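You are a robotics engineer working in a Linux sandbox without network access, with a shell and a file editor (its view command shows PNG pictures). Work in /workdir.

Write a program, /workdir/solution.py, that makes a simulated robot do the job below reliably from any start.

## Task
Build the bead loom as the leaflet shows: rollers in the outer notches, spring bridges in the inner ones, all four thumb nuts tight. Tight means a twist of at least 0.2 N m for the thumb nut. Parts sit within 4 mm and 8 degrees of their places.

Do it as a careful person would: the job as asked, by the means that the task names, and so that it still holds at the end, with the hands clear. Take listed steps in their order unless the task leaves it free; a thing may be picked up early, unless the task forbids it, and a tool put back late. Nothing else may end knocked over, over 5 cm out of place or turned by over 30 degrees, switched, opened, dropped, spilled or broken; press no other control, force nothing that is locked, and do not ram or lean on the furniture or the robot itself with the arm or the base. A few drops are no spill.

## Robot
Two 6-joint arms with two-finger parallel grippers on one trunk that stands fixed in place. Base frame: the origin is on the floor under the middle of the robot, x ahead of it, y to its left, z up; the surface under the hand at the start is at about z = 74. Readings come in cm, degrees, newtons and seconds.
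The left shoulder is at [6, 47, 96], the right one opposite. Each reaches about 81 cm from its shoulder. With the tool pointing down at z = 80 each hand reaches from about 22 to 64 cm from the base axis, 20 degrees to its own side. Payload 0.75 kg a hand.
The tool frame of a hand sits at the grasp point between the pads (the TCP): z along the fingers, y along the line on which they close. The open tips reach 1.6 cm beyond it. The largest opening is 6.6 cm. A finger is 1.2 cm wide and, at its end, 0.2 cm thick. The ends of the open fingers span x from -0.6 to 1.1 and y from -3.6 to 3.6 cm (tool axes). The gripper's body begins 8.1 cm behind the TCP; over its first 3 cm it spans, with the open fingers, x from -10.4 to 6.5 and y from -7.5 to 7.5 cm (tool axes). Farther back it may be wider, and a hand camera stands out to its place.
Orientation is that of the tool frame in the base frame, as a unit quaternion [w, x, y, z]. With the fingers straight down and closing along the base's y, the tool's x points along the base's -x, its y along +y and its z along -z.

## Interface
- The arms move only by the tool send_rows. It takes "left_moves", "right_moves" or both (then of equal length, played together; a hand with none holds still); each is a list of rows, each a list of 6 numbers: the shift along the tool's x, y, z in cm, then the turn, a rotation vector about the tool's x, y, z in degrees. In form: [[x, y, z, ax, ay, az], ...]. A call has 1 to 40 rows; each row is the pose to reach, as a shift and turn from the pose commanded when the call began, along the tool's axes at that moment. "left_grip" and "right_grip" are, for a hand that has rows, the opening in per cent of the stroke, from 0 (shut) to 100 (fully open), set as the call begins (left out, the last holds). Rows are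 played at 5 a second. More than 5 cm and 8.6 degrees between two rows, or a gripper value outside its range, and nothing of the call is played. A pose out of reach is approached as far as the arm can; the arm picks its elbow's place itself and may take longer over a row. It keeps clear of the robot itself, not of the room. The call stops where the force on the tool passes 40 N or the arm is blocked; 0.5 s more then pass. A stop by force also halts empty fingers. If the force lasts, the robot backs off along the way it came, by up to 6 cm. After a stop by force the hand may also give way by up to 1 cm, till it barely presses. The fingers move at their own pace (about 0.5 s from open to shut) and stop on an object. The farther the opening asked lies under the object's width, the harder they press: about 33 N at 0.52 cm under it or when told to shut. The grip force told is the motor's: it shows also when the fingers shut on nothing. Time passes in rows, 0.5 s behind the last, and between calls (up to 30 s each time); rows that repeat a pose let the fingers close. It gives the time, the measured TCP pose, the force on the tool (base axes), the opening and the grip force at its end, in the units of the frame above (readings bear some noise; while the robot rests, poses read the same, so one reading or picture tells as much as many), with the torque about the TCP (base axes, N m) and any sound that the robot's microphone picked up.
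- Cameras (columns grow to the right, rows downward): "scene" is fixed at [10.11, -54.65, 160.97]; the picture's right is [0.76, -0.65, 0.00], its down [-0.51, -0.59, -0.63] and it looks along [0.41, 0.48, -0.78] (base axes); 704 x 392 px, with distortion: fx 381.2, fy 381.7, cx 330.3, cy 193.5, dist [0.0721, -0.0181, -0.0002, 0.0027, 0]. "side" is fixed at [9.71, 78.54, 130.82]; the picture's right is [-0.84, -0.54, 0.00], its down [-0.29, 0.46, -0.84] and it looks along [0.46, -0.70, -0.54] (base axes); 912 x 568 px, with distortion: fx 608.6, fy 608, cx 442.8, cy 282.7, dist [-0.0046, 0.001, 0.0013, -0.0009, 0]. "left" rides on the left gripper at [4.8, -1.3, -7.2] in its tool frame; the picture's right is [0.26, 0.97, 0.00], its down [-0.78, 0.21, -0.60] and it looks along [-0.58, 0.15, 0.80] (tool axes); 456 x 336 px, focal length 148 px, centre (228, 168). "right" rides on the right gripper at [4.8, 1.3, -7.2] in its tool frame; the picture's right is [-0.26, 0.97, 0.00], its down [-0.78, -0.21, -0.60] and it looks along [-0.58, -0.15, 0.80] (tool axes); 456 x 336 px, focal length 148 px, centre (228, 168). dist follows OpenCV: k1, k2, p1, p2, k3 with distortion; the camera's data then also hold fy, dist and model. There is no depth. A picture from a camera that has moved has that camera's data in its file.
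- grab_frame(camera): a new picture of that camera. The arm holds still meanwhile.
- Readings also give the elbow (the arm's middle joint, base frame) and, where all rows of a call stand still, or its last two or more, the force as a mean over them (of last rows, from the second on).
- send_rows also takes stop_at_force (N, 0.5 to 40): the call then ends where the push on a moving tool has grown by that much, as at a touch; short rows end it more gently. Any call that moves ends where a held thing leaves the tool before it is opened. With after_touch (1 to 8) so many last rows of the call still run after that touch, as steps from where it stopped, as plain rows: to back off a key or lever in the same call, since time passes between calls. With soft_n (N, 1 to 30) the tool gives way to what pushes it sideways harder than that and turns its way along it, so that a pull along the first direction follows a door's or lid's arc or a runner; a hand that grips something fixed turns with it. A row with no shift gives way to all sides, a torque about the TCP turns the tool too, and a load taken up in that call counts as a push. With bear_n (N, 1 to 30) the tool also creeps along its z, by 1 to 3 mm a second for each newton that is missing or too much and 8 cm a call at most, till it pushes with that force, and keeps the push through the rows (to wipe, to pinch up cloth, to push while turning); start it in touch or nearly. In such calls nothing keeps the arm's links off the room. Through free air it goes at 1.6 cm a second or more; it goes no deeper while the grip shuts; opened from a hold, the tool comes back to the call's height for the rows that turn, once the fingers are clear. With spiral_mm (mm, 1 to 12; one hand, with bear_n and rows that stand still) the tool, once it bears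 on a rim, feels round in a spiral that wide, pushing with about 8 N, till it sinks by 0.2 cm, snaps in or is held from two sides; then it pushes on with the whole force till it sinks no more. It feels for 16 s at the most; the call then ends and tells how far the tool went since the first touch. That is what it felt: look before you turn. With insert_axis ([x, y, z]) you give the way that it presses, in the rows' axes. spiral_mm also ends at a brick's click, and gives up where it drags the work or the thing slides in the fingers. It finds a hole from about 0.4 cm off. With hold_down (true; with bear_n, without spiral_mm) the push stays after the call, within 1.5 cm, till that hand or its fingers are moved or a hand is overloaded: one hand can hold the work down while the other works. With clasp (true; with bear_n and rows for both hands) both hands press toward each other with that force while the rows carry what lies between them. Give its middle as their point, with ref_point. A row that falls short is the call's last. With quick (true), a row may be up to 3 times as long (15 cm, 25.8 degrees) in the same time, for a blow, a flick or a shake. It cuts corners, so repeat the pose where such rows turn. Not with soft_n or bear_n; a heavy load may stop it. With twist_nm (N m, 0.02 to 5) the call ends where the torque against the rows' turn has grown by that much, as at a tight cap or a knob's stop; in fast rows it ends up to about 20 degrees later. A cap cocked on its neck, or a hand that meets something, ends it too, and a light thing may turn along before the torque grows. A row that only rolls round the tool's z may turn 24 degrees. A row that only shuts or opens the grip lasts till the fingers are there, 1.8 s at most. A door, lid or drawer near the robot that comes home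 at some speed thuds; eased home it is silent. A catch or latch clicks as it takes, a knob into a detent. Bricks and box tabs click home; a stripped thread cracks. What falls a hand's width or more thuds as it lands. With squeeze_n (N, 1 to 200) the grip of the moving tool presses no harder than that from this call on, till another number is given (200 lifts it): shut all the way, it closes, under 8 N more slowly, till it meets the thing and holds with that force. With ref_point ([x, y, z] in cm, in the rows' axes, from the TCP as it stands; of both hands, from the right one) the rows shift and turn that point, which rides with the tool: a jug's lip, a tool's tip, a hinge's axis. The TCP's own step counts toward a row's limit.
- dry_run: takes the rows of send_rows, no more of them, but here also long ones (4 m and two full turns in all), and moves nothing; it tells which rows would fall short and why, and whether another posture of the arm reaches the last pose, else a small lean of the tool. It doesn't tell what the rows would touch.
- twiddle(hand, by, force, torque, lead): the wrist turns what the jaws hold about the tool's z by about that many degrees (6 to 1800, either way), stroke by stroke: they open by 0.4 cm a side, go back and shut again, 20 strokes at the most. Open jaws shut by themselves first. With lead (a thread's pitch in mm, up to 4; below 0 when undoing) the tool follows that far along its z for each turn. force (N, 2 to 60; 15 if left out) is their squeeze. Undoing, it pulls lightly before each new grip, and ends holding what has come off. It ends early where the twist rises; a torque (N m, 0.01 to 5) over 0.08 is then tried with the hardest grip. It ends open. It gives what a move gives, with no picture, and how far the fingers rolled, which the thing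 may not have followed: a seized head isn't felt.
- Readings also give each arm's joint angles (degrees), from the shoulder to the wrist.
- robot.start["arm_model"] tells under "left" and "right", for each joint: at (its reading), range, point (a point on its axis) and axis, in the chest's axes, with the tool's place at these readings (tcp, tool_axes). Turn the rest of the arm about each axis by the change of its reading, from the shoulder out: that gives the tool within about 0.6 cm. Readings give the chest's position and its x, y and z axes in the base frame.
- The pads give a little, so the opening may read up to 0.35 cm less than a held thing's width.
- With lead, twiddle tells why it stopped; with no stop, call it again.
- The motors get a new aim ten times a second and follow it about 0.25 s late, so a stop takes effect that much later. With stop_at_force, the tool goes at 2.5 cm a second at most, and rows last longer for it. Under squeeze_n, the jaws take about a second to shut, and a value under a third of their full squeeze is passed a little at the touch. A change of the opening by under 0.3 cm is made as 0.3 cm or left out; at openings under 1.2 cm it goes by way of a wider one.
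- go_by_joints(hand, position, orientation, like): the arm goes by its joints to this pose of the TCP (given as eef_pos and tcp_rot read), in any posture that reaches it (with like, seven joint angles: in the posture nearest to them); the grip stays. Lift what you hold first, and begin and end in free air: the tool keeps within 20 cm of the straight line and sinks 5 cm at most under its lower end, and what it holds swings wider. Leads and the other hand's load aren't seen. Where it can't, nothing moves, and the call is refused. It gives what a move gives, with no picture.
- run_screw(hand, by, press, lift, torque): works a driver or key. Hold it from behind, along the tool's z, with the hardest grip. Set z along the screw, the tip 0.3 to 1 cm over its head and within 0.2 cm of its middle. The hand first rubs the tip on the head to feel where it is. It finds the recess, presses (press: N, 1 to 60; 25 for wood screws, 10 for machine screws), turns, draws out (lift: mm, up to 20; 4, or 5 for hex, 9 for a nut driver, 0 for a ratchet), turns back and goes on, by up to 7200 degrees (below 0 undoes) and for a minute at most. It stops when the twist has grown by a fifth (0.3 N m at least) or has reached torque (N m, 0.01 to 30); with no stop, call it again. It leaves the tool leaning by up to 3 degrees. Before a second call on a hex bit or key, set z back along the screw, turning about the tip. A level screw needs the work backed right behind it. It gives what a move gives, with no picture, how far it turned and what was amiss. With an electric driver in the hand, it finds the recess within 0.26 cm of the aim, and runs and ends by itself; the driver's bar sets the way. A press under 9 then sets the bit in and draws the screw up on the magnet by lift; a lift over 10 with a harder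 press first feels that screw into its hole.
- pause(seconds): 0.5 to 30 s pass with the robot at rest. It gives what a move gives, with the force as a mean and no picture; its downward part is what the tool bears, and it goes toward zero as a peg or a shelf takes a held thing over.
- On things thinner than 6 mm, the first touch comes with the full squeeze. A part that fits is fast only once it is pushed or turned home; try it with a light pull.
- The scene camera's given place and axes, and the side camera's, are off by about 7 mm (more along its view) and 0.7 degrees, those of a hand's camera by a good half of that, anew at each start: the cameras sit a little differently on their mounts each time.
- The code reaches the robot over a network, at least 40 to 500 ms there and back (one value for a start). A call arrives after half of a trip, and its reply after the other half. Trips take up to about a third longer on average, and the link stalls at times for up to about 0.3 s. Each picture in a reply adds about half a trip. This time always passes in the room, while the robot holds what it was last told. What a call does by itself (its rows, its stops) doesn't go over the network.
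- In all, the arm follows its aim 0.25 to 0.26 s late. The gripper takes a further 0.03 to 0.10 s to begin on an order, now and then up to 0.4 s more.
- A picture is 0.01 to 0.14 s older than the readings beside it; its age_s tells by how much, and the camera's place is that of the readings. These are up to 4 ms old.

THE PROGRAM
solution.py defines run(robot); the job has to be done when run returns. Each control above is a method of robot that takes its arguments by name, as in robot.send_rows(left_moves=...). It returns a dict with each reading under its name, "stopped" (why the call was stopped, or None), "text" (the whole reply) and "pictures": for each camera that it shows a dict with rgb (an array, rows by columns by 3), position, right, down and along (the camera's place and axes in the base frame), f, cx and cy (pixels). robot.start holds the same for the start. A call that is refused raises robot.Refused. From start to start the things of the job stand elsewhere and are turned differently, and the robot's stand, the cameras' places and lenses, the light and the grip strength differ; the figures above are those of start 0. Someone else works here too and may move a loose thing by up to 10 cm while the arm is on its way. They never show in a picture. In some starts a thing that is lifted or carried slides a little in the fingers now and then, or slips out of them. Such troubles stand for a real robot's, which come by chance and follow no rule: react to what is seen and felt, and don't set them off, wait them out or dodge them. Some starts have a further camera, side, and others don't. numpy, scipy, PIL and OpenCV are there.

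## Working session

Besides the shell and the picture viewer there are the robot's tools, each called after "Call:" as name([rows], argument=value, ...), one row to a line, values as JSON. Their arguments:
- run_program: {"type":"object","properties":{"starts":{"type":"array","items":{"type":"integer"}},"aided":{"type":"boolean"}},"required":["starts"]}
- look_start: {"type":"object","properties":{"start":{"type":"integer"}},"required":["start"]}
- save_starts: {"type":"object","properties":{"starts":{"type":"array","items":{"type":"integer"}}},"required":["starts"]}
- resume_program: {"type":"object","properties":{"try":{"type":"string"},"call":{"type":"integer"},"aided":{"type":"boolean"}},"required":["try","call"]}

Start 0 reads:
clock: 0.0
left_eef_pos: [27.49, 8.89, 106.65]
left_tcp_rot: [-0.003, 0.002, 1.0, 0.007]
left_wrist_force: [0.2, -0.4, -0.8]
left_wrist_torque: [-0.02, 0.0, -0.02]
left_opening: 6.6
left_gripper_force: 0.1
left_joint angles: [60.6, 16.6, 0.0, 66.5, 0.0, 97.8, 60.4]
left_elbow: [12.99, 34.5, 123.0]
right_eef_pos: [36.39, -20.37, 97.94]
right_tcp_rot: [-0.006, -0.002, 1.0, -0.007]
right_wrist_force: [0.1, -0.3, 0.0]
right_wrist_torque: [0.01, 0.01, 0.03]
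right_opening: 6.6
right_gripper_force: 0.1
right_joint angles: [41.3, 10.8, 0.0, 91.6, -0.1, 78.7, 41.0]
right_elbow: [14.62, -39.42, 124.41]
chest position: [-0.01, 0.0, 95.99]
chest axes: [[1.0, 0.0, 0.0], [0.0, 1.0, 0.0], [0.0, 0.0, 1.0]]
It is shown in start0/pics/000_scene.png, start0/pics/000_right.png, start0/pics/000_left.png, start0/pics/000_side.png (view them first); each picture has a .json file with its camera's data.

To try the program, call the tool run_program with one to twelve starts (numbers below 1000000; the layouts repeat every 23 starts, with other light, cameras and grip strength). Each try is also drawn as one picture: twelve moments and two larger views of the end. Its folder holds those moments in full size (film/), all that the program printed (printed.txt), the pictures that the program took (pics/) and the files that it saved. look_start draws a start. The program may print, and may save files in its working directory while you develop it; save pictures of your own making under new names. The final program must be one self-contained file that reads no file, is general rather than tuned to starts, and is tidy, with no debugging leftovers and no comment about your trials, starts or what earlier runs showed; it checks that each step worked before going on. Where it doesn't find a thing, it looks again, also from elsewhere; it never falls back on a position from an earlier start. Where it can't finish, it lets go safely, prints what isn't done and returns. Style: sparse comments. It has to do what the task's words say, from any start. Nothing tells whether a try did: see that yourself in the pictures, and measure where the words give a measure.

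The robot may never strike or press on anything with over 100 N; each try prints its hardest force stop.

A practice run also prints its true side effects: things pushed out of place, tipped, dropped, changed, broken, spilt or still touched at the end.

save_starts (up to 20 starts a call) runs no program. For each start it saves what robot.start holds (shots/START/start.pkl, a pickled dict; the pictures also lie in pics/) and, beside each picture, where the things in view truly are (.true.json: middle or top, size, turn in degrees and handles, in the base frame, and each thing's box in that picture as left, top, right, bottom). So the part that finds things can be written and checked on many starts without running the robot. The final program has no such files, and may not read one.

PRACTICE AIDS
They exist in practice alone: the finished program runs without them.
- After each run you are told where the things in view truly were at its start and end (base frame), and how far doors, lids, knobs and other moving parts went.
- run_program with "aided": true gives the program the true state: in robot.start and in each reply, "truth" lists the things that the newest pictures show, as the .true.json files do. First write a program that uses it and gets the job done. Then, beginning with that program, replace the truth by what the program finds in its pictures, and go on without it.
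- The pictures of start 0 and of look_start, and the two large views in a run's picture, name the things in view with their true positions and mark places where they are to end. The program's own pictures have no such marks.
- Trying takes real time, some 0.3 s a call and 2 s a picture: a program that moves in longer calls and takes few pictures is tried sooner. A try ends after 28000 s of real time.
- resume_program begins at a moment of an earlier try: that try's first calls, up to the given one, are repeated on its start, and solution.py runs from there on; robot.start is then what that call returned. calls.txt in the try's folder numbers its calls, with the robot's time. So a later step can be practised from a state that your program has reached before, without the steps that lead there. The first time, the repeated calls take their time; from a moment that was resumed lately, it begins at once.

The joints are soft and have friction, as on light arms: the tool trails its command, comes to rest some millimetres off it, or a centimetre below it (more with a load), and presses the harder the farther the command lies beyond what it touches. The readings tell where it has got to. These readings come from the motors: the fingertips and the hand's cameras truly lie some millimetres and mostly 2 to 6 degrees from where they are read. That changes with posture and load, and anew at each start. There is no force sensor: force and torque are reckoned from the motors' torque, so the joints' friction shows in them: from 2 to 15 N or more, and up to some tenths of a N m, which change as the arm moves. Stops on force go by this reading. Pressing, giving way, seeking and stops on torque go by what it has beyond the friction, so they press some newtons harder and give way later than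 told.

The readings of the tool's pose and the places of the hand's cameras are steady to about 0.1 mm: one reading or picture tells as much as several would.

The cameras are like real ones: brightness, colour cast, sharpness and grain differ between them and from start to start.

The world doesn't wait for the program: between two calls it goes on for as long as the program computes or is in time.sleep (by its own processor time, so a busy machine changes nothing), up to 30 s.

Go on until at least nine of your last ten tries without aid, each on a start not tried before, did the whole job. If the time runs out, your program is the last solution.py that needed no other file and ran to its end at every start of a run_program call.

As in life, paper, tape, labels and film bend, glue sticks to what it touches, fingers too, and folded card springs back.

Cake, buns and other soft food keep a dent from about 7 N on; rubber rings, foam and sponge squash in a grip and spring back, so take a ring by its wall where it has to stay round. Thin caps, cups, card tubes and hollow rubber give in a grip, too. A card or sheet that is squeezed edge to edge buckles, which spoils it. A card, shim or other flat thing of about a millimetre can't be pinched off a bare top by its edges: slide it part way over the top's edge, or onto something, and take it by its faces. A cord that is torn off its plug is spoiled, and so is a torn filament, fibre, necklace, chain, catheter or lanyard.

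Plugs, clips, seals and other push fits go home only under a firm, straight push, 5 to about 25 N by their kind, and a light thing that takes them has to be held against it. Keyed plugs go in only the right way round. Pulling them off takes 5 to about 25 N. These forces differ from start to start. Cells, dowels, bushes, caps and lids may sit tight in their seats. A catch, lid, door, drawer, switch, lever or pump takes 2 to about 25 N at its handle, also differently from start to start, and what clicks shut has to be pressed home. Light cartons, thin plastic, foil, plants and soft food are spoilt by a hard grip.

```bash
cd /workdir; ls -laR . | head -60; cat start0/pics/*.json; nproc; free -g; python3 -V
```

```text
.:
total 16
drwxr-xr-x  4 agent agent 4096 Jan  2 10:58 .
drwxr-xr-x 22 root  root  4096 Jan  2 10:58 ..
drwxr-xr-x  2 agent agent 4096 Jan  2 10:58 pics
drwxr-xr-x  3 agent agent 4096 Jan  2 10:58 start0

./pics:
total 8
drwxr-xr-x 2 agent agent 4096 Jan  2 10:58 .
drwxr-xr-x 4 agent agent 4096 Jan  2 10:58 ..

./start0:
total 12
drwxr-xr-x 3 agent agent 4096 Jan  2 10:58 .
drwxr-xr-x 4 agent agent 4096 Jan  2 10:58 ..
drwxr-xr-x 2 agent agent 4096 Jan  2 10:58 pics

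./start0/pics:
total 1724
drwxr-xr-x 2 agent agent   4096 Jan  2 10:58 .
drwxr-xr-x 3 agent agent   4096 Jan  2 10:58 ..
-rw-r--r-- 1 agent agent    193 Jan  1  1970 000_left.json
-rw-r--r-- 1 agent agent 241911 Jan  1  1970 000_left.png
-rw-r--r-- 1 agent agent    197 Jan  1  1970 000_right.json
-rw-r--r-- 1 agent agent 207059 Jan  1  1970 000_right.png
-rw-r--r-- 1 agent agent    275 Jan  1  1970 000_scene.json
-rw-r--r-- 1 agent agent 424904 Jan  1  1970 000_scene.png
-rw-r--r-- 1 agent agent    272 Jan  1  1970 000_side.json
-rw-r--r-- 1 agent agent 858063 Jan  1  1970 000_side.png
{"position": [22.74, 7.37, 113.88], "right": [-0.2543, 0.967, 0.0159], "down": [0.7796, 0.1951, 0.595], "along": [0.5723, 0.1636, -0.8036], "f": 148.1, "cx": 228.0, "cy": 168.0, "age_s": 0.044}{"position": [31.68, -18.9, 105.31], "right": [0.2504, 0.968, -0.0162], "down": [0.7839, -0.1929, 0.5901], "along": [0.5681, -0.1605, -0.8071], "f": 148.1, "cx": 228.0, "cy": 168.0, "age_s": 0.038}{"position": [10.11, -54.65, 160.97], "right": [0.757, -0.6534, 0.0], "down": [-0.5069, -0.5874, -0.6309], "along": [0.4122, 0.4776, -0.7759], "f": 381.2, "cx": 330.3, "cy": 193.5, "fy": 381.7, "dist": [0.0721, -0.0181, -0.0002, 0.0027, 0], "model": "radial", "age_s": 0.083}{"position": [9.71, 78.54, 130.82], "right": [-0.8396, -0.5432, 0.0], "down": [-0.295, 0.4559, -0.8397], "along": [0.4562, -0.705, -0.5431], "f": 608.6, "cx": 442.8, "cy": 282.7, "fy": 608.0, "dist": [-0.0046, 0.001, 0.0013, -0.0009, 0], "model": "radial", "age_s": 0.097}2
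               total        used        free      shared  buff/cache   available
Mem:               3           0           3           0           0           3
Swap:              0           0           0
Python 3.13.15
```

View /workdir/start0/pics/000_scene.png

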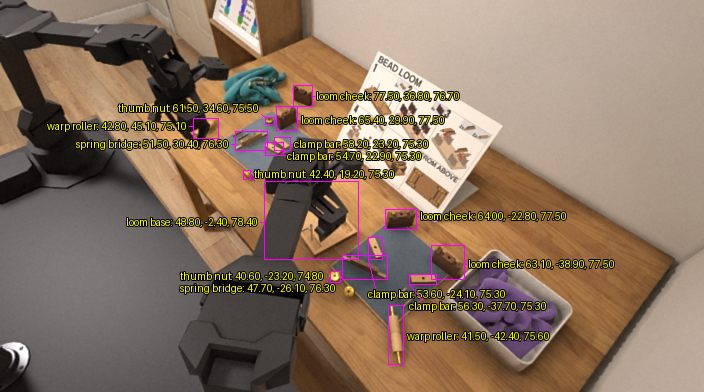

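View /workdir/start0/pics/000_side.png

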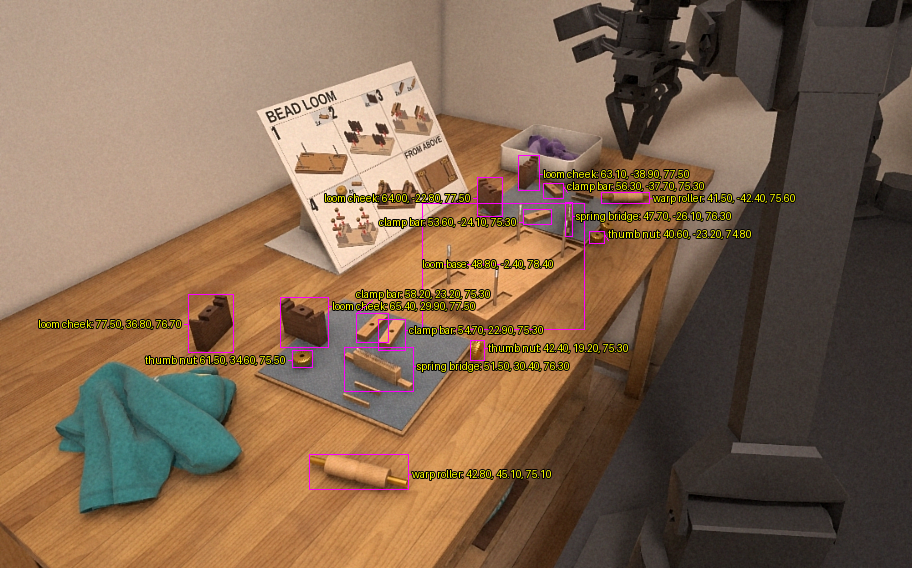

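View /workdir/start0/pics/000_left.png

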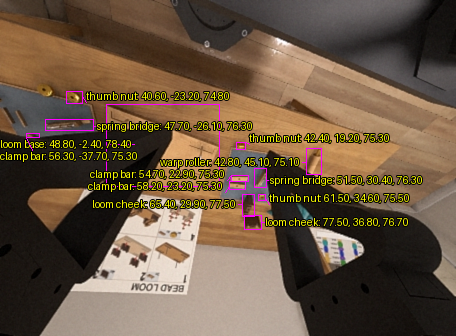

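View /workdir/start0/pics/000_right.png

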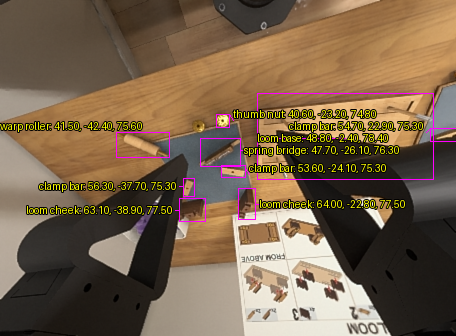

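Call:
save_starts(starts=[0,1,2,3,4,5,6,7,8,9,10,11,12,13,14,15,16,17,18,19])

```text
shots/0: start.pkl, pics/000_scene.true.json, pics/000_right.true.json, pics/000_left.true.json, pics/000_side.true.json
shots/1: start.pkl, pics/000_scene.true.json, pics/000_right.true.json, pics/000_left.true.json, pics/000_side.true.json
shots/2: start.pkl, pics/000_scene.true.json, pics/000_right.true.json, pics/000_left.true.json, pics/000_side.true.json
shots/3: start.pkl, pics/000_scene.true.json, pics/000_right.true.json, pics/000_left.true.json, pics/000_side.true.json
shots/4: start.pkl, pics/000_scene.true.json, pics/000_right.true.json, pics/000_left.true.json, pics/000_side.true.json
shots/5: start.pkl, pics/000_scene.true.json, pics/000_right.true.json, pics/000_left.true.json, pics/000_side.true.json
shots/6: start.pkl, pics/000_scene.true.json, pics/000_right.true.json, pics/000_left.true.json, pics/000_side.true.json
shots/7: start.pkl, pics/000_scene.true.json, pics/000_right.true.json, pics/000_left.true.json, pics/000_side.true.json
shots/8: start.pkl, pics/000_scene.true.json, pics/000_right.true.json, pics/000_left.true.json, pics/000_side.true.json
shots/9: start.pkl, pics/000_scene.true.json, pics/000_right.true.json, pics/000_left.true.json, pics/000_side.true.json
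shots/10: start.pkl, pics/000_scene.true.json, pics/000_right.true.json, pics/000_left.true.json, pics/000_side.true.json
shots/11: start.pkl, pics/000_scene.true.json, pics/000_right.true.json, pics/000_left.true.json, pics/000_side.true.json
shots/12: start.pkl, pics/000_scene.true.json, pics/000_right.true.json, pics/000_left.true.json, pics/000_side.true.json
shots/13: start.pkl, pics/000_scene.true.json, pics/000_right.true.json, pics/000_left.true.json, pics/000_side.true.json
shots/14: start.pkl, pics/000_scene.true.json, pics/000_right.true.json, pics/000_left.true.json, pics/000_side.true.json
shots/15: start.pkl, pics/000_scene.true.json, pics/000_right.true.json, pics/000_left.true.json, pics/000_side.true.json
shots/16: start.pkl, pics/000_scene.true.json, pics/000_right.true.json, pics/000_left.true.json, pics/000_side.true.json
shots/17: start.pkl, pics/000_scene.true.json, pics/000_right.true.json, pics/000_left.true.json, pics/000_side.true.json
shots/18: start.pkl, pics/000_scene.true.json, pics/000_right.true.json, pics/000_left.true.json, pics/000_side.true.json
shots/19: start.pkl, pics/000_scene.true.json, pics/000_right.true.json, pics/000_left.true.json, pics/000_side.true.json
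```

```bash
cd /workdir; ls -R shots | head -40; pip list 2>/dev/null; which gcc g++ cc
```

```text
shots:
0
1
10
11
12
13
14
15
16
17
18
19
2
3
4
5
6
7
8
9

shots/0:
pics
start.pkl

shots/0/pics:
000_left.json
000_left.png
000_left.true.json
000_right.json
000_right.png
000_right.true.json
000_scene.json
000_scene.png
000_scene.true.json
000_side.json
000_side.png
000_side.true.json
which: no gcc in (/usr/local/sbin:/usr/local/bin:/usr/sbin:/usr/bin:/sbin:/bin)
which: no g++ in (/usr/local/sbin:/usr/local/bin:/usr/sbin:/usr/bin:/sbin:/bin)
which: no cc in (/usr/local/sbin:/usr/local/bin:/usr/sbin:/usr/bin:/sbin:/bin)
```

Call:
save_starts(starts=[20,21,22,23,24,25,26,27,28,29,30,31])

```text
shots/20: start.pkl, pics/000_scene.true.json, pics/000_right.true.json, pics/000_left.true.json, pics/000_side.true.json
shots/21: start.pkl, pics/000_scene.true.json, pics/000_right.true.json, pics/000_left.true.json, pics/000_side.true.json
shots/22: start.pkl, pics/000_scene.true.json, pics/000_right.true.json, pics/000_left.true.json, pics/000_side.true.json
shots/23: start.pkl, pics/000_scene.true.json, pics/000_right.true.json, pics/000_left.true.json, pics/000_side.true.json
shots/24: start.pkl, pics/000_scene.true.json, pics/000_right.true.json, pics/000_left.true.json, pics/000_side.true.json
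shots/25: start.pkl, pics/000_scene.true.json, pics/000_right.true.json, pics/000_left.true.json, pics/000_side.true.json
shots/26: start.pkl, pics/000_scene.true.json, pics/000_right.true.json, pics/000_left.true.json, pics/000_side.true.json
shots/27: start.pkl, pics/000_scene.true.json, pics/000_right.true.json, pics/000_left.true.json, pics/000_side.true.json
shots/28: start.pkl, pics/000_scene.true.json, pics/000_right.true.json, pics/000_left.true.json, pics/000_side.true.json
shots/29: start.pkl, pics/000_scene.true.json, pics/000_right.true.json, pics/000_left.true.json, pics/000_side.true.json
shots/30: start.pkl, pics/000_scene.true.json, pics/000_right.true.json, pics/000_left.true.json, pics/000_side.true.json
shots/31: start.pkl, pics/000_scene.true.json, pics/000_right.true.json, pics/000_left.true.json, pics/000_side.true.json
```

```bash
cd /workdir; cat shots/0/pics/000_side.true.json; echo; python3 -c "
import pickle
d=pickle.load(open('shots/0/start.pkl','rb'))
for k,v in d.items():
    if k!='pictures': print(k,':',v)
    else:
        for c,p in v.items(): print(c,{a:(b if a!='rgb' else b.shape) for a,b in p.items()})
"; python3 -c "
import numpy,scipy,PIL,cv2;print(numpy.__version__,scipy.__version__,PIL.__version__,cv2.__version__)
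import pkgutil;print([m.name for m in pkgutil.iter_modules() if 'site-packages' in str(m.module_finder)])"
```

```text
{"time_s": 0.0, "things": [{"name": "loom base", "centre": [48.8, -2.4, 78.4], "size": [29.0, 13.4, 8.9], "yaw": -98.0, "tilt": 0, "foot_top_z": [74.0, 82.9], "box": [422, 203, 584, 329]}, {"name": "warp roller", "centre": [42.8, 45.1, 75.1], "size": [2.2, 12.0, 2.2], "yaw": 106.0, "tilt": 1, "foot_top_z": [74.0, 76.2], "box": [309, 454, 408, 489]}, {"name": "spring bridge", "centre": [51.5, 30.4, 76.3], "size": [1.2, 11.6, 2.9], "yaw": 89.0, "tilt": 0, "foot_top_z": [74.8, 77.7], "box": [344, 347, 413, 391]}, {"name": "loom cheek", "centre": [65.4, 29.9, 77.5], "size": [7.0, 1.8, 5.5], "yaw": -178.0, "tilt": 0, "foot_top_z": [74.8, 80.3], "box": [280, 297, 328, 347]}, {"name": "clamp bar", "centre": [58.2, 23.2, 75.3], "size": [5.8, 1.8, 1.1], "yaw": -85.0, "tilt": 0, "foot_top_z": [74.8, 75.9], "box": [356, 313, 388, 342]}, {"name": "loom cheek", "centre": [77.5, 36.8, 76.7], "size": [7.0, 1.8, 5.5], "yaw": 108.0, "tilt": 0, "foot_top_z": [74.0, 79.5], "box": [188, 294, 233, 352]}, {"name": "clamp bar", "centre": [54.7, 22.9, 75.3], "size": [5.8, 1.8, 1.1], "yaw": 104.0, "tilt": 0, "foot_top_z": [74.8, 75.9], "box": [378, 319, 405, 350]}, {"name": "warp roller", "centre": [41.5, -42.4, 75.6], "size": [2.2, 12.0, 2.2], "yaw": -37.0, "tilt": 10, "foot_top_z": [73.6, 77.6], "box": [601, 192, 649, 203]}, {"name": "spring bridge", "centre": [47.7, -26.1, 76.3], "size": [1.2, 11.6, 2.9], "yaw": -159.0, "tilt": 0, "foot_top_z": [74.8, 77.7], "box": [565, 202, 572, 236]}, {"name": "loom cheek", "centre": [64.0, -22.8, 77.5], "size": [7.0, 1.8, 5.5], "yaw": -33.0, "tilt": 0, "foot_top_z": [74.8, 80.3], "box": [477, 177, 502, 216]}, {"name": "clamp bar", "centre":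 [53.6, -24.1, 75.3], "size": [5.8, 1.8, 1.1], "yaw": 66.0, "tilt": 0, "foot_top_z": [74.8, 75.9], "box": [523, 209, 551, 224]}, {"name": "loom cheek", "centre": [63.1, -38.9, 77.5], "size": [7.0, 1.8, 5.5], "yaw": -86.0, "tilt": 0, "foot_top_z": [74.8, 80.3], "box": [518, 155, 539, 190]}, {"name": "clamp bar", "centre": [56.3, -37.7, 75.3], "size": [5.8, 1.8, 1.1], "yaw": -39.0, "tilt": 0, "foot_top_z": [74.8, 75.9], "box": [543, 183, 563, 198]}, {"name": "thumb nut", "centre": [42.4, 19.2, 75.3], "size": [2.6, 2.6, 1.4], "yaw": 95.0, "tilt": 90, "foot_top_z": [73.7, 76.8], "box": [470, 340, 484, 360]}, {"name": "thumb nut", "centre": [61.5, 34.6, 75.5], "size": [2.6, 2.6, 1.4], "yaw": 115.0, "tilt": 0, "foot_top_z": [74.8, 76.2], "box": [292, 350, 312, 367]}, {"name": "thumb nut", "centre": [40.6, -23.2, 74.8], "size": [2.6, 2.6, 1.4], "yaw": -178.0, "tilt": 7, "foot_top_z": [73.9, 75.6], "box": [589, 231, 604, 243]}]}
stopped : None
text : clock: 0.0
left_eef_pos: [27.49, 8.89, 106.65]
left_tcp_rot: [-0.003, 0.002, 1.0, 0.007]
left_wrist_force: [0.2, -0.4, -0.8]
left_wrist_torque: [-0.02, 0.0, -0.02]
left_opening: 6.6
left_gripper_force: 0.1
left_joint angles: [60.6, 16.6, 0.0, 66.5, 0.0, 97.8, 60.4]
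left_elbow: [12.99, 34.5, 123.0]
right_eef_pos: [36.39, -20.37, 97.94]
right_tcp_rot: [-0.006, -0.002, 1.0, -0.007]
right_wrist_force: [0.1, -0.3, 0.0]
right_wrist_torque: [0.01, 0.01, 0.03]
right_opening: 6.6
right_gripper_force: 0.1
right_joint angles: [41.3, 10.8, 0.0, 91.6, -0.1, 78.7, 41.0]
right_elbow: [14.62, -39.42, 124.41]
chest position: [-0.01, 0.0, 95.99]
chest axes: [[1.0, 0.0, 0.0], [0.0, 1.0, 0.0], [0.0, 0.0, 1.0]]
clock : 0.0
left_eef_pos : [27.49, 8.89, 106.65]
left_tcp_rot : [-0.003, 0.002, 1.0, 0.007]
left_wrist_force : [0.2, -0.4, -0.8]
left_wrist_torque : [-0.02, 0.0, -0.02]
left_opening : 6.6
left_gripper_force : 0.1
left_joint angles : [60.6, 16.6, 0.0, 66.5, 0.0, 97.8, 60.4]
left_elbow : [12.99, 34.5, 123.0]
right_eef_pos : [36.39, -20.37, 97.94]
right_tcp_rot : [-0.006, -0.002, 1.0, -0.007]
right_wrist_force : [0.1, -0.3, 0.0]
right_wrist_torque : [0.01, 0.01, 0.03]
right_opening : 6.6
right_gripper_force : 0.1
right_joint angles : [41.3, 10.8, 0.0, 91.6, -0.1, 78.7, 41.0]
right_elbow : [14.62, -39.42, 124.41]
chest position : [-0.01, 0.0, 95.99]
chest axes : [[1.0, 0.0, 0.0], [0.0, 1.0, 0.0], [0.0, 0.0, 1.0]]
scene {'position': array([ 10.11, -54.65, 160.97]), 'right': array([ 0.757 , -0.6534,  0.    ]), 'down': array([-0.5069, -0.5874, -0.6309]), 'along': array([ 0.4122,  0.4776, -0.7759]), 'f': 381.2, 'cx': 330.3, 'cy': 193.5, 'fy': 381.7, 'dist': array([ 0.0721, -0.0181, -0.0002,  0.0027,  0.    ]), 'model': 'radial', 'age_s': 0.083, 'rgb': (392, 704, 3)}
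right {'position': array([ 31.68, -18.9 , 105.31]), 'right': array([ 0.2504,  0.968 , -0.0162]), 'down': array([ 0.7839, -0.1929,  0.5901]), 'along': array([ 0.5681, -0.1605, -0.8071]), 'f': 148.1, 'cx': 228.0, 'cy': 168.0, 'age_s': 0.038, 'rgb': (336, 456, 3)}
left {'position': array([ 22.74,   7.37, 113.88]), 'right': array([-0.2543,  0.967 ,  0.0159]), 'down': array([0.7796, 0.1951, 0.595 ]), 'along': array([ 0.5723,  0.1636, -0.8036]), 'f': 148.1, 'cx': 228.0, 'cy': 168.0, 'age_s': 0.044, 'rgb': (336, 456, 3)}
side {'position': array([  9.71,  78.54, 130.82]), 'right': array([-0.8396, -0.5432,  0.    ]), 'down': array([-0.295 ,  0.4559, -0.8397]), 'along': array([ 0.4562, -0.705 , -0.5431]), 'f': 608.6, 'cx': 442.8, 'cy': 282.7, 'fy': 608.0, 'dist': array([-0.0046,  0.001 ,  0.0013, -0.0009,  0.    ]), 'model': 'radial', 'age_s': 0.097, 'rgb': (568, 912, 3)}
arm_model : {'left': {'at': [60.6, 16.64, 0.0, 66.5, -0.04, 97.81, 60.37], 'range': [[-175.0, 175.0], [-104.0, 70.0], [0.0, 0.0], [2.0, 178.0], [-175.0, 175.0], [-105.0, 126.0], [-175.0, 175.0]], 'point': [[6.0, 47.0, -4.81], [6.0, 47.0, 0.0], [6.0, 47.0, 0.0], [13.02, 34.54, 27.04], [22.76, 17.24, 29.42], [27.64, 8.59, 30.62], [27.56, 8.75, 20.14]], 'axis': [[0.0, 0.0, -1.0], [0.8713, 0.4908, 0.0], [0.0, 0.0, 0.0], [0.8713, 0.4908, 0.0], [-0.4873, 0.865, -0.1193], [0.8712, 0.4909, 0.0006], [0.0076, -0.0148, 0.9999]], 'slides': [False, False, False, False, False, False, False], 'tcp': [27.49, 8.89, 10.64], 'tool_axes': [[-1.0, 0.0031, 0.0069], [0.0032, 0.9999, 0.0148], [-0.0068, 0.0148, -0.9999]]}, 'right': {'at': [41.3, 10.77, 0.0, 91.63, -0.08, 78.68, 41.03], 'range': [[-175.0, 175.0], [-104.0, 70.0], [0.0, 0.0], [2.0, 178.0], [-175.0, 175.0], [-105.0, 126.0], [-175.0, 175.0]], 'point': [[6.0, -47.0, -4.8], [6.0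, -47.0, 0.0], [6.0, -47.0, 0.0], [14.61, -39.44, 28.36], [29.28, -26.55, 24.06], [36.62, -20.1, 21.91], [36.48, -20.24, 11.44]], 'axis': [[0.0, 0.0, 1.0], [-0.66, 0.7513, 0.0], [0.0, 0.0, 0.0], [-0.66, 0.7513, 0.0], [0.7338, 0.6445, -0.2148], [-0.6602, 0.7511, -0.0014], [-0.0134, -0.0136, -0.9998]], 'slides': [False, False, False, False, False, False, False], 'tcp': [36.36, -20.37, 1.94], 'tool_axes': [[-0.9999, -0.0041, 0.0126], [-0.0042, 0.9999, -0.0135], [-0.0126, -0.0136, -0.9998]]}}
2.3.5 1.16.1 12.3.0 4.12.0
['OpenGL', 'PIL', 'absl', 'etils', 'fsspec', 'glfw', 'importlib_resources', 'mujoco', 'numpy', 'scipy', 'typing_extensions', 'zipp']
```

```bash
cd /workdir; mkdir -p tools view; cat > tools/common.py <<'E'
import pickle, json, numpy as np, cv2, glob, os
def start(n): return pickle.load(open(f'/workdir/shots/{n}/start.pkl','rb'))
def truth(n):
    out=[]
    for f in sorted(glob.glob(f'/workdir/shots/{n}/pics/*.true.json')):
        for t in json.load(open(f))['things']:
            if not any(t['name']==o['name'] and t['centre']==o['centre'] for o in out): out.append(t)
    return out
def save(name,rgb,s=1,interp=cv2.INTER_CUBIC):
    if s!=1: rgb=cv2.resize(rgb,None,fx=s,fy=s,interpolation=interp)
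    cv2.imwrite(f'/workdir/view/{name}.png',rgb[...,::-1] if rgb.ndim==3 else rgb)
E
cd tools; python3 -c "
from common import *
for n in range(32):
    d=start(n);t=truth(n)
    print(n,{c:(p['rgb'].shape[:2],p['position'].tolist(),p['f']) for c,p in d['pictures'].items() if c in('scene','side')}, d['chest position'],d['arm_model']['left']['point'][1],len(t))
    b=[x for x in t if x['name']=='loom base']
    print('    ',b[0]['centre'],b[0]['size'],b[0]['yaw'],b[0]['foot_top_z'], d['left_eef_pos'],d['right_eef_pos'])
d=start(0)
save('a',d['pictures']['side']['rgb'][50:290,240:500],4)
"
```

```text
0 {'scene': ((392, 704), [10.11, -54.65, 160.97], 381.2), 'side': ((568, 912), [9.71, 78.54, 130.82], 608.6)} [-0.01, 0.0, 95.99] [6.0, 47.0, 0.0] 16
     [48.8, -2.4, 78.4] [29.0, 13.4, 8.9] -98.0 [74.0, 82.9] [27.49, 8.89, 106.65] [36.39, -20.37, 97.94]
1 {'scene': ((392, 704), [-15.97, -35.54, 149.32], 532.1), 'side': ((568, 912), [12.27, 101.83, 118.36], 711.9)} [0.0, 0.01, 96.0] [6.0, 47.0, 0.0] 16
     [48.4, 4.8, 78.4] [29.0, 13.4, 8.9] -161.0 [74.0, 82.9] [38.31, 16.44, 97.77] [33.84, -9.45, 97.84]
2 {'scene': ((392, 704), [96.17, 52.96, 151.75], 391.3), 'side': ((568, 912), [1.49, 71.62, 110.94], 779.4)} [-0.01, -0.01, 96.01] [6.0, 47.0, 0.0] 16
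     [51.1, -0.2, 78.4] [29.0, 13.4, 8.9] -32.0 [74.0, 82.9] [33.76, 10.24, 102.01] [36.27, -20.56, 98.04]
3 {'scene': ((392, 704), [87.3, -39.43, 169.59], 387.5), 'side': ((568, 912), [6.75, 76.72, 124.01], 682.2)} [0.01, 0.0, 96.02] [6.0, 47.0, 0.0] 16
     [42.5, -9.6, 78.4] [29.0, 13.4, 8.9] 177.0 [74.0, 82.9] [34.7, 5.8, 99.79] [37.29, -24.15, 101.73]
4 {'scene': ((392, 704), [16.32, 70.55, 137.64], 402.5), 'side': ((568, 912), [77.06, 81.07, 111.65], 779.4)} [0.0, -0.01, 95.98] [6.0, 47.0, 0.0] 16
     [44.6, -0.2, 78.4] [29.0, 13.4, 8.9] -21.0 [74.0, 82.9] [33.21, 11.95, 104.69] [41.11, -20.66, 97.75]
5 {'scene': ((392, 704), [77.23, 72.9, 138.98], 404.1), 'side': ((568, 912), [0.9, 74.8, 121.85], 779.4)} [0.02, -0.0, 95.99] [6.0, 47.0, 0.0] 16
     [43.5, -2.1, 78.4] [29.0, 13.4, 8.9] 164.0 [74.0, 82.9] [32.35, 14.11, 99.45] [37.07, -19.06, 102.01]
6 {'scene': ((392, 704), [31.36, 75.51, 147.68], 355.1), 'side': ((568, 912), [6.11, 154.19, 149.94], 779.4)} [-0.02, 0.01, 96.01] [6.0, 47.0, 0.0] 16
     [47.1, -5.9, 78.4] [29.0, 13.4, 8.9] -11.0 [74.0, 82.9] [34.38, 7.85, 101.44] [36.53, -20.1, 99.13]
7 {'scene': ((392, 704), [27.84, 65.53, 137.87], 446.3), 'side': ((568, 912), [11.14, 146.82, 128.94], 779.4)} [0.01, -0.0, 95.99] [6.0, 47.0, 0.0] 16
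     [53.7, -6.9, 78.4] [29.0, 13.4, 8.9] 177.0 [74.0, 82.9] [33.94, 9.62, 98.93] [38.94, -34.47, 107.8]
8 {'scene': ((392, 704), [30.89, 82.58, 140.04], 429.3), 'side': ((568, 912), [-56.29, 122.02, 151.24], 779.4)} [0.01, -0.0, 96.0] [6.0, 47.0, 0.0] 16
     [47.9, 7.5, 78.4] [29.0, 13.4, 8.9] 8.0 [74.0, 82.9] [36.81, 19.67, 103.91] [32.33, -13.98, 99.18]
9 {'scene': ((392, 704), [16.68, -48.46, 167.74], 369.7), 'side': ((568, 912), [14.62, 78.75, 125.99], 779.4)} [0.02, -0.01, 96.0] [6.0, 47.0, 0.0] 16
     [39.7, -2.1, 78.4] [29.0, 13.4, 8.9] 126.0 [74.0, 82.9] [33.1, 12.18, 100.11] [41.31, -24.37, 101.8]
10 {'scene': ((392, 704), [62.34, -47.52, 164.88], 379.2), 'side': ((568, 912), [9.93, -24.33, 212.38], 779.4)} [0.01, -0.01, 96.01] [6.0, 47.0, 0.0] 16
     [42.8, 5.6, 78.4] [29.0, 13.4, 8.9] -93.0 [74.0, 82.9] [41.79, 24.27, 100.39] [27.71, -7.91, 107.89]
11 {'scene': ((392, 704), [82.36, -47.24, 164.97], 399.3), 'side': ((568, 912), [5.2, 95.99, 114.06], 663.8)} [0.01, -0.01, 96.0] [6.0, 47.0, 0.0] 16
     [53.2, 10.1, 78.4] [29.0, 13.4, 8.9] 85.0 [74.0, 82.9] [32.11, 14.65, 104.61] [38.5, -15.74, 95.62]
12 {'scene': ((392, 704), [88.67, 55.03, 151.69], 406.7), 'side': ((568, 912), [11.99, 114.87, 131.72], 779.4)} [0.0, 0.0, 95.99] [6.0, 47.0, 0.0] 16
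     [40.7, -1.3, 78.4] [29.0, 13.4, 8.9] 48.0 [74.0, 82.9] [27.62, 8.26, 105.36] [35.87, -21.3, 100.98]
13 {'scene': ((392, 704), [90.65, 32.01, 162.77], 391.6), 'side': ((568, 912), [-24.79, 83.74, 142.5], 779.4)} [0.0, -0.01, 95.99] [6.0, 47.0, 0.0] 16
     [43.0, -4.4, 78.4] [29.0, 13.4, 8.9] 5.0 [74.0, 82.9] [33.57, 10.8, 103.98] [36.14, -20.78, 103.73]
14 {'scene': ((392, 704), [8.92, 80.47, 138.99], 383.9), 'side': ((568, 912), [64.47, 101.4, 109.02], 779.4)} [-0.0, 0.0, 95.99] [6.0, 47.0, 0.0] 16
     [45.1, 7.6, 78.4] [29.0, 13.4, 8.9] -23.0 [74.0, 82.9] [31.85, 15.24, 102.21] [32.87, -12.68, 104.46]
15 {'scene': ((392, 704), [6.31, 76.16, 138.95], 455.1), 'side': ((568, 912), [-3.48, 159.79, 136.2], 779.4)} [-0.02, -0.0, 95.99] [6.0, 47.0, 0.0] 16
     [44.4, -4.1, 78.4] [29.0, 13.4, 8.9] -175.0 [74.0, 82.9] [34.17, 8.6, 100.84] [36.61, -19.82, 100.26]
16 {'scene': ((392, 704), [85.26, 61.49, 150.68], 445.9), 'side': ((568, 912), [24.49, 16.3, 182.8], 670.9)} [0.01, -0.0, 96.01] [6.0, 47.0, 0.0] 16
     [42.9, -1.5, 78.4] [29.0, 13.4, 8.9] -24.0 [74.0, 82.9] [32.72, 13.22, 98.49] [34.99, -22.73, 101.21]
17 {'scene': ((392, 704), [84.79, -56.65, 156.29], 384.7), 'side': ((568, 912), [-43.39, 67.39, 209.25], 779.4)} [0.0, -0.01, 95.99] [6.0, 47.0, 0.0] 16
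     [51.4, -4.6, 78.4] [29.0, 13.4, 8.9] 33.0 [74.0, 82.9] [28.33, 5.62, 107.59] [31.69, -15.64, 106.92]
18 {'scene': ((392, 704), [25.15, 67.66, 148.04], 367.1), 'side': ((568, 912), [-22.33, -41.61, 120.7], 779.4)} [-0.01, -0.01, 95.99] [6.0, 47.0, 0.0] 16
     [48.3, 4.4, 78.4] [29.0, 13.4, 8.9] -31.0 [74.0, 82.9] [32.78, 12.94, 104.26] [31.24, -16.46, 106.28]
19 {'scene': ((392, 704), [35.08, 63.69, 156.73], 421.0), 'side': ((568, 912), [-21.36, 98.53, 128.43], 779.4)} [0.02, 0.01, 96.0] [6.0, 47.0, 0.0] 16
     [50.4, -0.3, 78.4] [29.0, 13.4, 8.9] -128.0 [74.0, 82.9] [27.39, 9.23, 107.03] [30.98, -16.98, 107.51]
20 {'scene': ((392, 704), [31.86, 91.97, 147.03], 380.2), 'side': ((568, 912), [20.16, 173.55, 147.8], 779.4)} [0.02, 0.0, 95.99] [6.0, 47.0, 0.0] 16
     [42.6, 0.3, 78.4] [29.0, 13.4, 8.9] 177.0 [74.0, 82.9] [33.27, 11.78, 99.8] [31.44, -16.06, 106.95]
21 {'scene': ((392, 704), [57.53, 46.8, 168.46], 379.3), 'side': ((568, 912), [4.66, 1.15, 178.89], 779.4)} [0.0, 0.01, 96.02] [6.0, 47.0, 0.0] 16
     [43.8, -5.9, 78.4] [29.0, 13.4, 8.9] 62.0 [74.0, 82.9] [34.88, 4.53, 97.88] [33.04, -25.62, 107.12]
22 {'scene': ((392, 704), [36.27, 67.74, 137.17], 396.7), 'side': ((568, 912), [-3.88, 142.24, 133.13], 779.4)} [-0.0, -0.01, 96.0] [6.0, 47.0, 0.0] 16
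     [43.9, -4.2, 78.4] [29.0, 13.4, 8.9] -9.0 [74.0, 82.9] [27.74, 7.99, 107.05] [35.18, -22.48, 102.59]
23 {'scene': ((392, 704), [48.77, 96.53, 182.38], 517.6), 'side': ((568, 912), [5.31, 83.89, 106.96], 729.9)} [0.01, -0.0, 96.01] [6.0, 47.0, 0.0] 16
     [48.8, -2.4, 78.4] [29.0, 13.4, 8.9] -98.0 [74.0, 82.9] [33.3, 11.57, 101.59] [44.64, -26.57, 98.47]
24 {'scene': ((392, 704), [91.74, 136.15, 205.42], 532.1), 'side': ((568, 912), [33.24, 108.08, 114.97], 691.7)} [-0.02, -0.0, 95.99] [6.0, 47.0, 0.0] 16
     [48.4, 4.8, 78.4] [29.0, 13.4, 8.9] -161.0 [74.0, 82.9] [43.63, 25.62, 98.76] [33.85, -9.64, 102.94]
25 {'scene': ((392, 704), [19.26, 38.95, 169.34], 409.5), 'side': ((568, 912), [3.09, 105.39, 136.45], 779.4)} [-0.0, 0.0, 96.01] [6.0, 47.0, 0.0] 16
     [51.1, -0.2, 78.4] [29.0, 13.4, 8.9] -32.0 [74.0, 82.9] [32.73, 13.25, 100.8] [45.57, -28.25, 98.06]
26 {'scene': ((392, 704), [29.9, 73.14, 142.88], 388.8), 'side': ((568, 912), [10.01, 4.53, 183.37], 702.0)} [0.02, -0.01, 96.0] [6.0, 47.0, 0.0] 16
     [42.5, -9.6, 78.4] [29.0, 13.4, 8.9] 177.0 [74.0, 82.9] [28.35, 5.15, 104.52] [39.95, -35.73, 107.17]
27 {'scene': ((392, 704), [62.07, 101.08, 162.43], 532.1), 'side': ((568, 912), [-37.05, 129.38, 149.07], 779.4)} [0.01, -0.0, 95.99] [6.0, 47.0, 0.0] 16
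     [44.6, -0.2, 78.4] [29.0, 13.4, 8.9] -21.0 [74.0, 82.9] [33.94, 9.64, 99.02] [32.49, -13.72, 101.42]
28 {'scene': ((392, 704), [74.63, -50.48, 165.81], 382.0), 'side': ((568, 912), [21.13, 116.31, 136.82], 779.4)} [-0.01, -0.01, 95.99] [6.0, 47.0, 0.0] 16
     [43.5, -2.1, 78.4] [29.0, 13.4, 8.9] 164.0 [74.0, 82.9] [34.28, 8.11, 101.29] [30.38, -18.03, 106.57]
29 {'scene': ((392, 704), [71.53, -65.7, 161.05], 422.5), 'side': ((568, 912), [0.41, 79.54, 113.52], 708.6)} [0.02, -0.01, 95.99] [6.0, 47.0, 0.0] 16
     [47.1, -5.9, 78.4] [29.0, 13.4, 8.9] -11.0 [74.0, 82.9] [34.51, 7.17, 102.29] [31.23, -16.56, 107.03]
30 {'scene': ((392, 704), [41.23, 65.87, 142.28], 425.2), 'side': ((568, 912), [13.87, 144.57, 139.99], 779.4)} [-0.0, -0.01, 95.99] [6.0, 47.0, 0.0] 16
     [53.7, -6.9, 78.4] [29.0, 13.4, 8.9] 177.0 [74.0, 82.9] [34.74, 5.83, 101.68] [37.86, -25.68, 106.24]
31 {'scene': ((392, 704), [39.67, 109.32, 165.75], 532.1), 'side': ((568, 912), [8.71, -45.17, 162.9], 651.7)} [-0.02, -0.0, 96.0] [6.0, 47.0, 0.0] 16
     [47.9, 7.5, 78.4] [29.0, 13.4, 8.9] 8.0 [74.0, 82.9] [31.44, 16.14, 103.78] [33.4, -11.23, 103.95]
```

View /workdir/view/a.png

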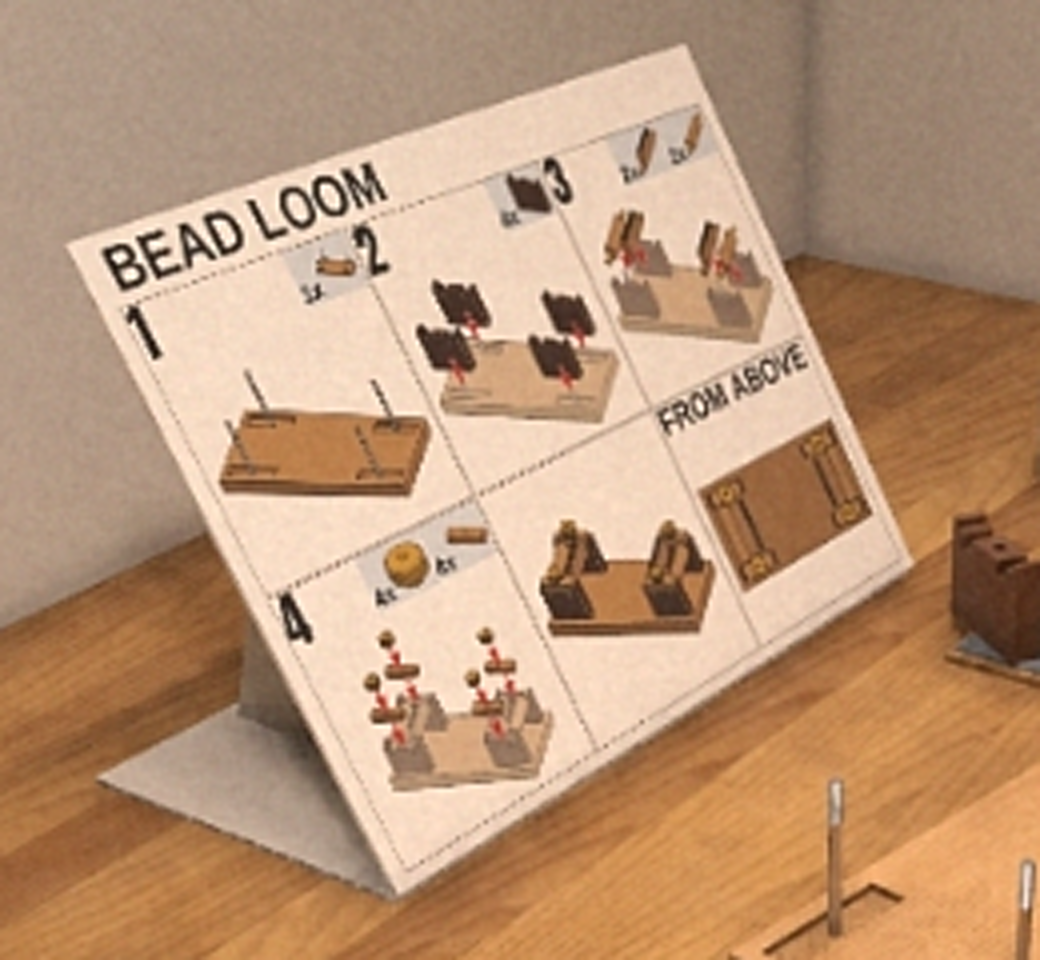

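```bash
cd /workdir/tools; python3 -c "
from common import *
for k in range(4):
    ims=[start(n)['pictures']['scene']['rgb'] for n in range(k*6,k*6+6)]
    save(f'scenes{k}',np.vstack([np.hstack(ims[i:i+2]) for i in (0,2,4)]))
for n in range(23):
    print(n)
    for t in sorted(truth(n),key=lambda t:t['name']):
        odd = t['tilt']>3 or t['name']=='loom base'
        print('   ',t['name'][:10].ljust(10),t['centre'],t['yaw'],t['tilt'],t['foot_top_z'], {k:v for k,v in t.items() if k not in('name','centre','yaw','tilt','foot_top_z','box','size')} or '') if odd else None
" | head -150
```

```text
0
    loom base  [48.8, -2.4, 78.4] -98.0 0 [74.0, 82.9] 
    thumb nut  [42.4, 19.2, 75.3] 95.0 90 [73.7, 76.8] 
    thumb nut  [40.6, -23.2, 74.8] -178.0 7 [73.9, 75.6] 
    warp rolle [41.5, -42.4, 75.6] -37.0 10 [73.6, 77.6] 
1
    loom base  [48.4, 4.8, 78.4] -161.0 0 [74.0, 82.9] 
    thumb nut  [35.6, -22.6, 74.8] 95.0 7 [73.9, 75.7] 
    warp rolle [42.4, 60.1, 75.1] -115.0 53 [73.6, 76.6] 
    warp rolle [47.4, -33.4, 75.1] 101.0 131 [73.5, 76.6] 
2
    clamp bar  [40.9, -20.9, 74.9] 81.0 30 [74.0, 75.8] 
    loom base  [51.1, -0.2, 78.4] -32.0 0 [74.0, 82.9] 
    thumb nut  [61.2, 38.5, 75.1] -93.0 44 [73.7, 76.6] 
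    warp rolle [35.0, -49.0, 75.1] 39.0 140 [73.6, 76.6] 
3
    clamp bar  [30.3, -32.7, 75.2] 9.0 12 [74.0, 76.3] 
    loom base  [42.5, -9.6, 78.4] 177.0 0 [74.0, 82.9] 
    spring bri [30.7, 27.3, 74.6] -31.0 90 [74.0, 75.2] 
    spring bri [30.6, -39.2, 76.2] -89.0 7 [74.0, 78.3] 
4
    clamp bar  [35.8, -20.4, 74.9] -89.0 27 [74.0, 75.8] 
    clamp bar  [45.8, -19.8, 75.2] 43.0 15 [74.0, 76.4] 
    loom base  [44.6, -0.2, 78.4] -21.0 0 [74.0, 82.9] 
    spring bri [35.2, -31.7, 76.1] -91.0 6 [74.0, 78.2] 
5
    loom base  [43.5, -2.1, 78.4] 164.0 0 [74.0, 82.9] 
    thumb nut  [36.7, -19.1, 74.9] -159.0 28 [73.5, 76.4] 
6
    loom base  [47.1, -5.9, 78.4] -11.0 0 [74.0, 82.9] 
    loom cheek [69.2, 29.2, 74.9] 86.0 90 [74.0, 75.8] 
    thumb nut  [49.6, -24.7, 74.8] 41.0 7 [73.9, 75.7] 
    warp rolle [31.1, 37.6, 75.1] 157.0 173 [73.9, 76.3] 
    warp rolle [41.9, -45.5, 75.7] 79.0 9 [73.6, 77.7] 
7
    loom base  [53.7, -6.9, 78.4] 177.0 0 [74.0, 82.9] 
    loom cheek [68.8, -49.3, 75.3] 52.0 95 [74.0, 76.7] 
8
    loom base  [47.9, 7.5, 78.4] 8.0 0 [74.0, 82.9] 
    loom cheek [70.4, -33.1, 74.9] -105.0 90 [74.0, 75.8] 
9
    loom base  [39.7, -2.1, 78.4] 126.0 0 [74.0, 82.9] 
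    thumb nut  [35.5, -30.9, 74.8] 42.0 7 [73.9, 75.7] 
10
    loom base  [42.8, 5.6, 78.4] -93.0 0 [74.0, 82.9] 
    loom cheek [59.4, 41.2, 74.9] -76.0 90 [74.0, 75.8] 
    thumb nut  [30.4, 31.8, 74.8] -36.0 6 [73.9, 75.7] 
11
    loom base  [53.2, 10.1, 78.4] 85.0 0 [74.0, 82.9] 
    thumb nut  [36.0, -32.0, 74.8] -147.0 7 [73.9, 75.7] 
    warp rolle [29.0, 50.8, 75.1] -15.0 36 [73.6, 76.6] 
12
    clamp bar  [49.0, -19.4, 74.9] 2.0 31 [74.0, 75.9] 
    loom base  [40.7, -1.3, 78.4] 48.0 0 [74.0, 82.9] 
    thumb nut  [44.4, 16.4, 75.0] -173.0 37 [73.6, 76.5] 
    thumb nut  [35.6, 37.4, 74.8] -146.0 7 [73.9, 75.7] 
    thumb nut  [38.8, -19.6, 75.2] 129.0 47 [73.4, 76.9] 
13
    clamp bar  [35.8, 25.3, 74.9] -93.0 27 [74.0, 75.9] 
    clamp bar  [54.2, -24.5, 75.1] -167.0 20 [74.0, 76.2] 
    loom base  [43.0, -4.4, 78.4] 5.0 0 [74.0, 82.9] 
    thumb nut  [44.6, 10.8, 75.3] -2.0 90 [73.7, 76.8] 
    thumb nut  [42.8, -23.4, 75.0] 31.0 38 [73.3, 76.7] 
    warp rolle [44.2, -57.2, 75.1] -58.0 43 [73.6, 76.7] 
14
    clamp bar  [51.0, -9.4, 75.3] -86.0 14 [74.0, 76.6] 
    loom base  [45.1, 7.6, 78.4] -23.0 0 [74.0, 82.9] 
    thumb nut  [53.3, 48.5, 75.1] 110.0 44 [73.5, 76.7] 
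    warp rolle [37.3, 50.3, 75.1] -74.0 65 [73.6, 76.5] 
15
    loom base  [44.4, -4.1, 78.4] -175.0 0 [74.0, 82.9] 
    thumb nut  [51.3, 16.1, 74.9] -107.0 29 [73.5, 76.4] 
    thumb nut  [35.7, 25.1, 75.0] -40.0 27 [73.5, 76.4] 
    warp rolle [47.0, 43.6, 75.1] 94.0 98 [73.8, 76.3] 
16
    loom base  [42.9, -1.5, 78.4] -24.0 0 [74.0, 82.9] 
17
    loom base  [51.4, -4.6, 78.4] 33.0 0 [74.0, 82.9] 
    warp rolle [40.8, -39.9, 75.7] -99.0 10 [73.6, 77.8] 
18
    clamp bar  [39.6, -23.0, 74.8] -86.0 21 [74.0, 75.7] 
    loom base  [48.3, 4.4, 78.4] -31.0 0 [74.0, 82.9] 
    spring bri [43.1, -33.7, 76.1] 178.0 6 [74.0, 78.2] 
    warp rolle [51.2, -34.1, 75.7] 171.0 9 [73.6, 77.7] 
19
    loom base  [50.4, -0.3, 78.4] -128.0 0 [74.0, 82.9] 
    thumb nut  [51.8, -19.0, 74.8] 177.0 7 [73.9, 75.6] 
20
    clamp bar  [30.8, 26.4, 74.9] -88.0 29 [74.0, 75.8] 
    clamp bar  [42.2, -14.1, 74.9] 178.0 25 [74.0, 75.8] 
    loom base  [42.6, 0.3, 78.4] 177.0 0 [74.0, 82.9] 
    thumb nut  [33.4, -13.8, 75.3] -5.0 90 [73.7, 76.8] 
    warp rolle [38.3, 52.7, 75.1] -116.0 144 [73.6, 76.6] 
21
    loom base  [43.8, -5.9, 78.4] 62.0 0 [74.0, 82.9] 
    thumb nut  [32.4, 15.5, 75.2] 150.0 48 [73.4, 76.9] 
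22
    loom base  [43.9, -4.2, 78.4] -9.0 0 [74.0, 82.9] 
    spring bri [54.6, 30.6, 74.6] -81.0 90 [74.0, 75.2] 
    thumb nut  [35.9, -30.9, 75.0] 101.0 37 [73.5, 76.5] 
    warp rolle [39.8, -52.2, 75.6] 16.0 9 [73.6, 77.7] 
```

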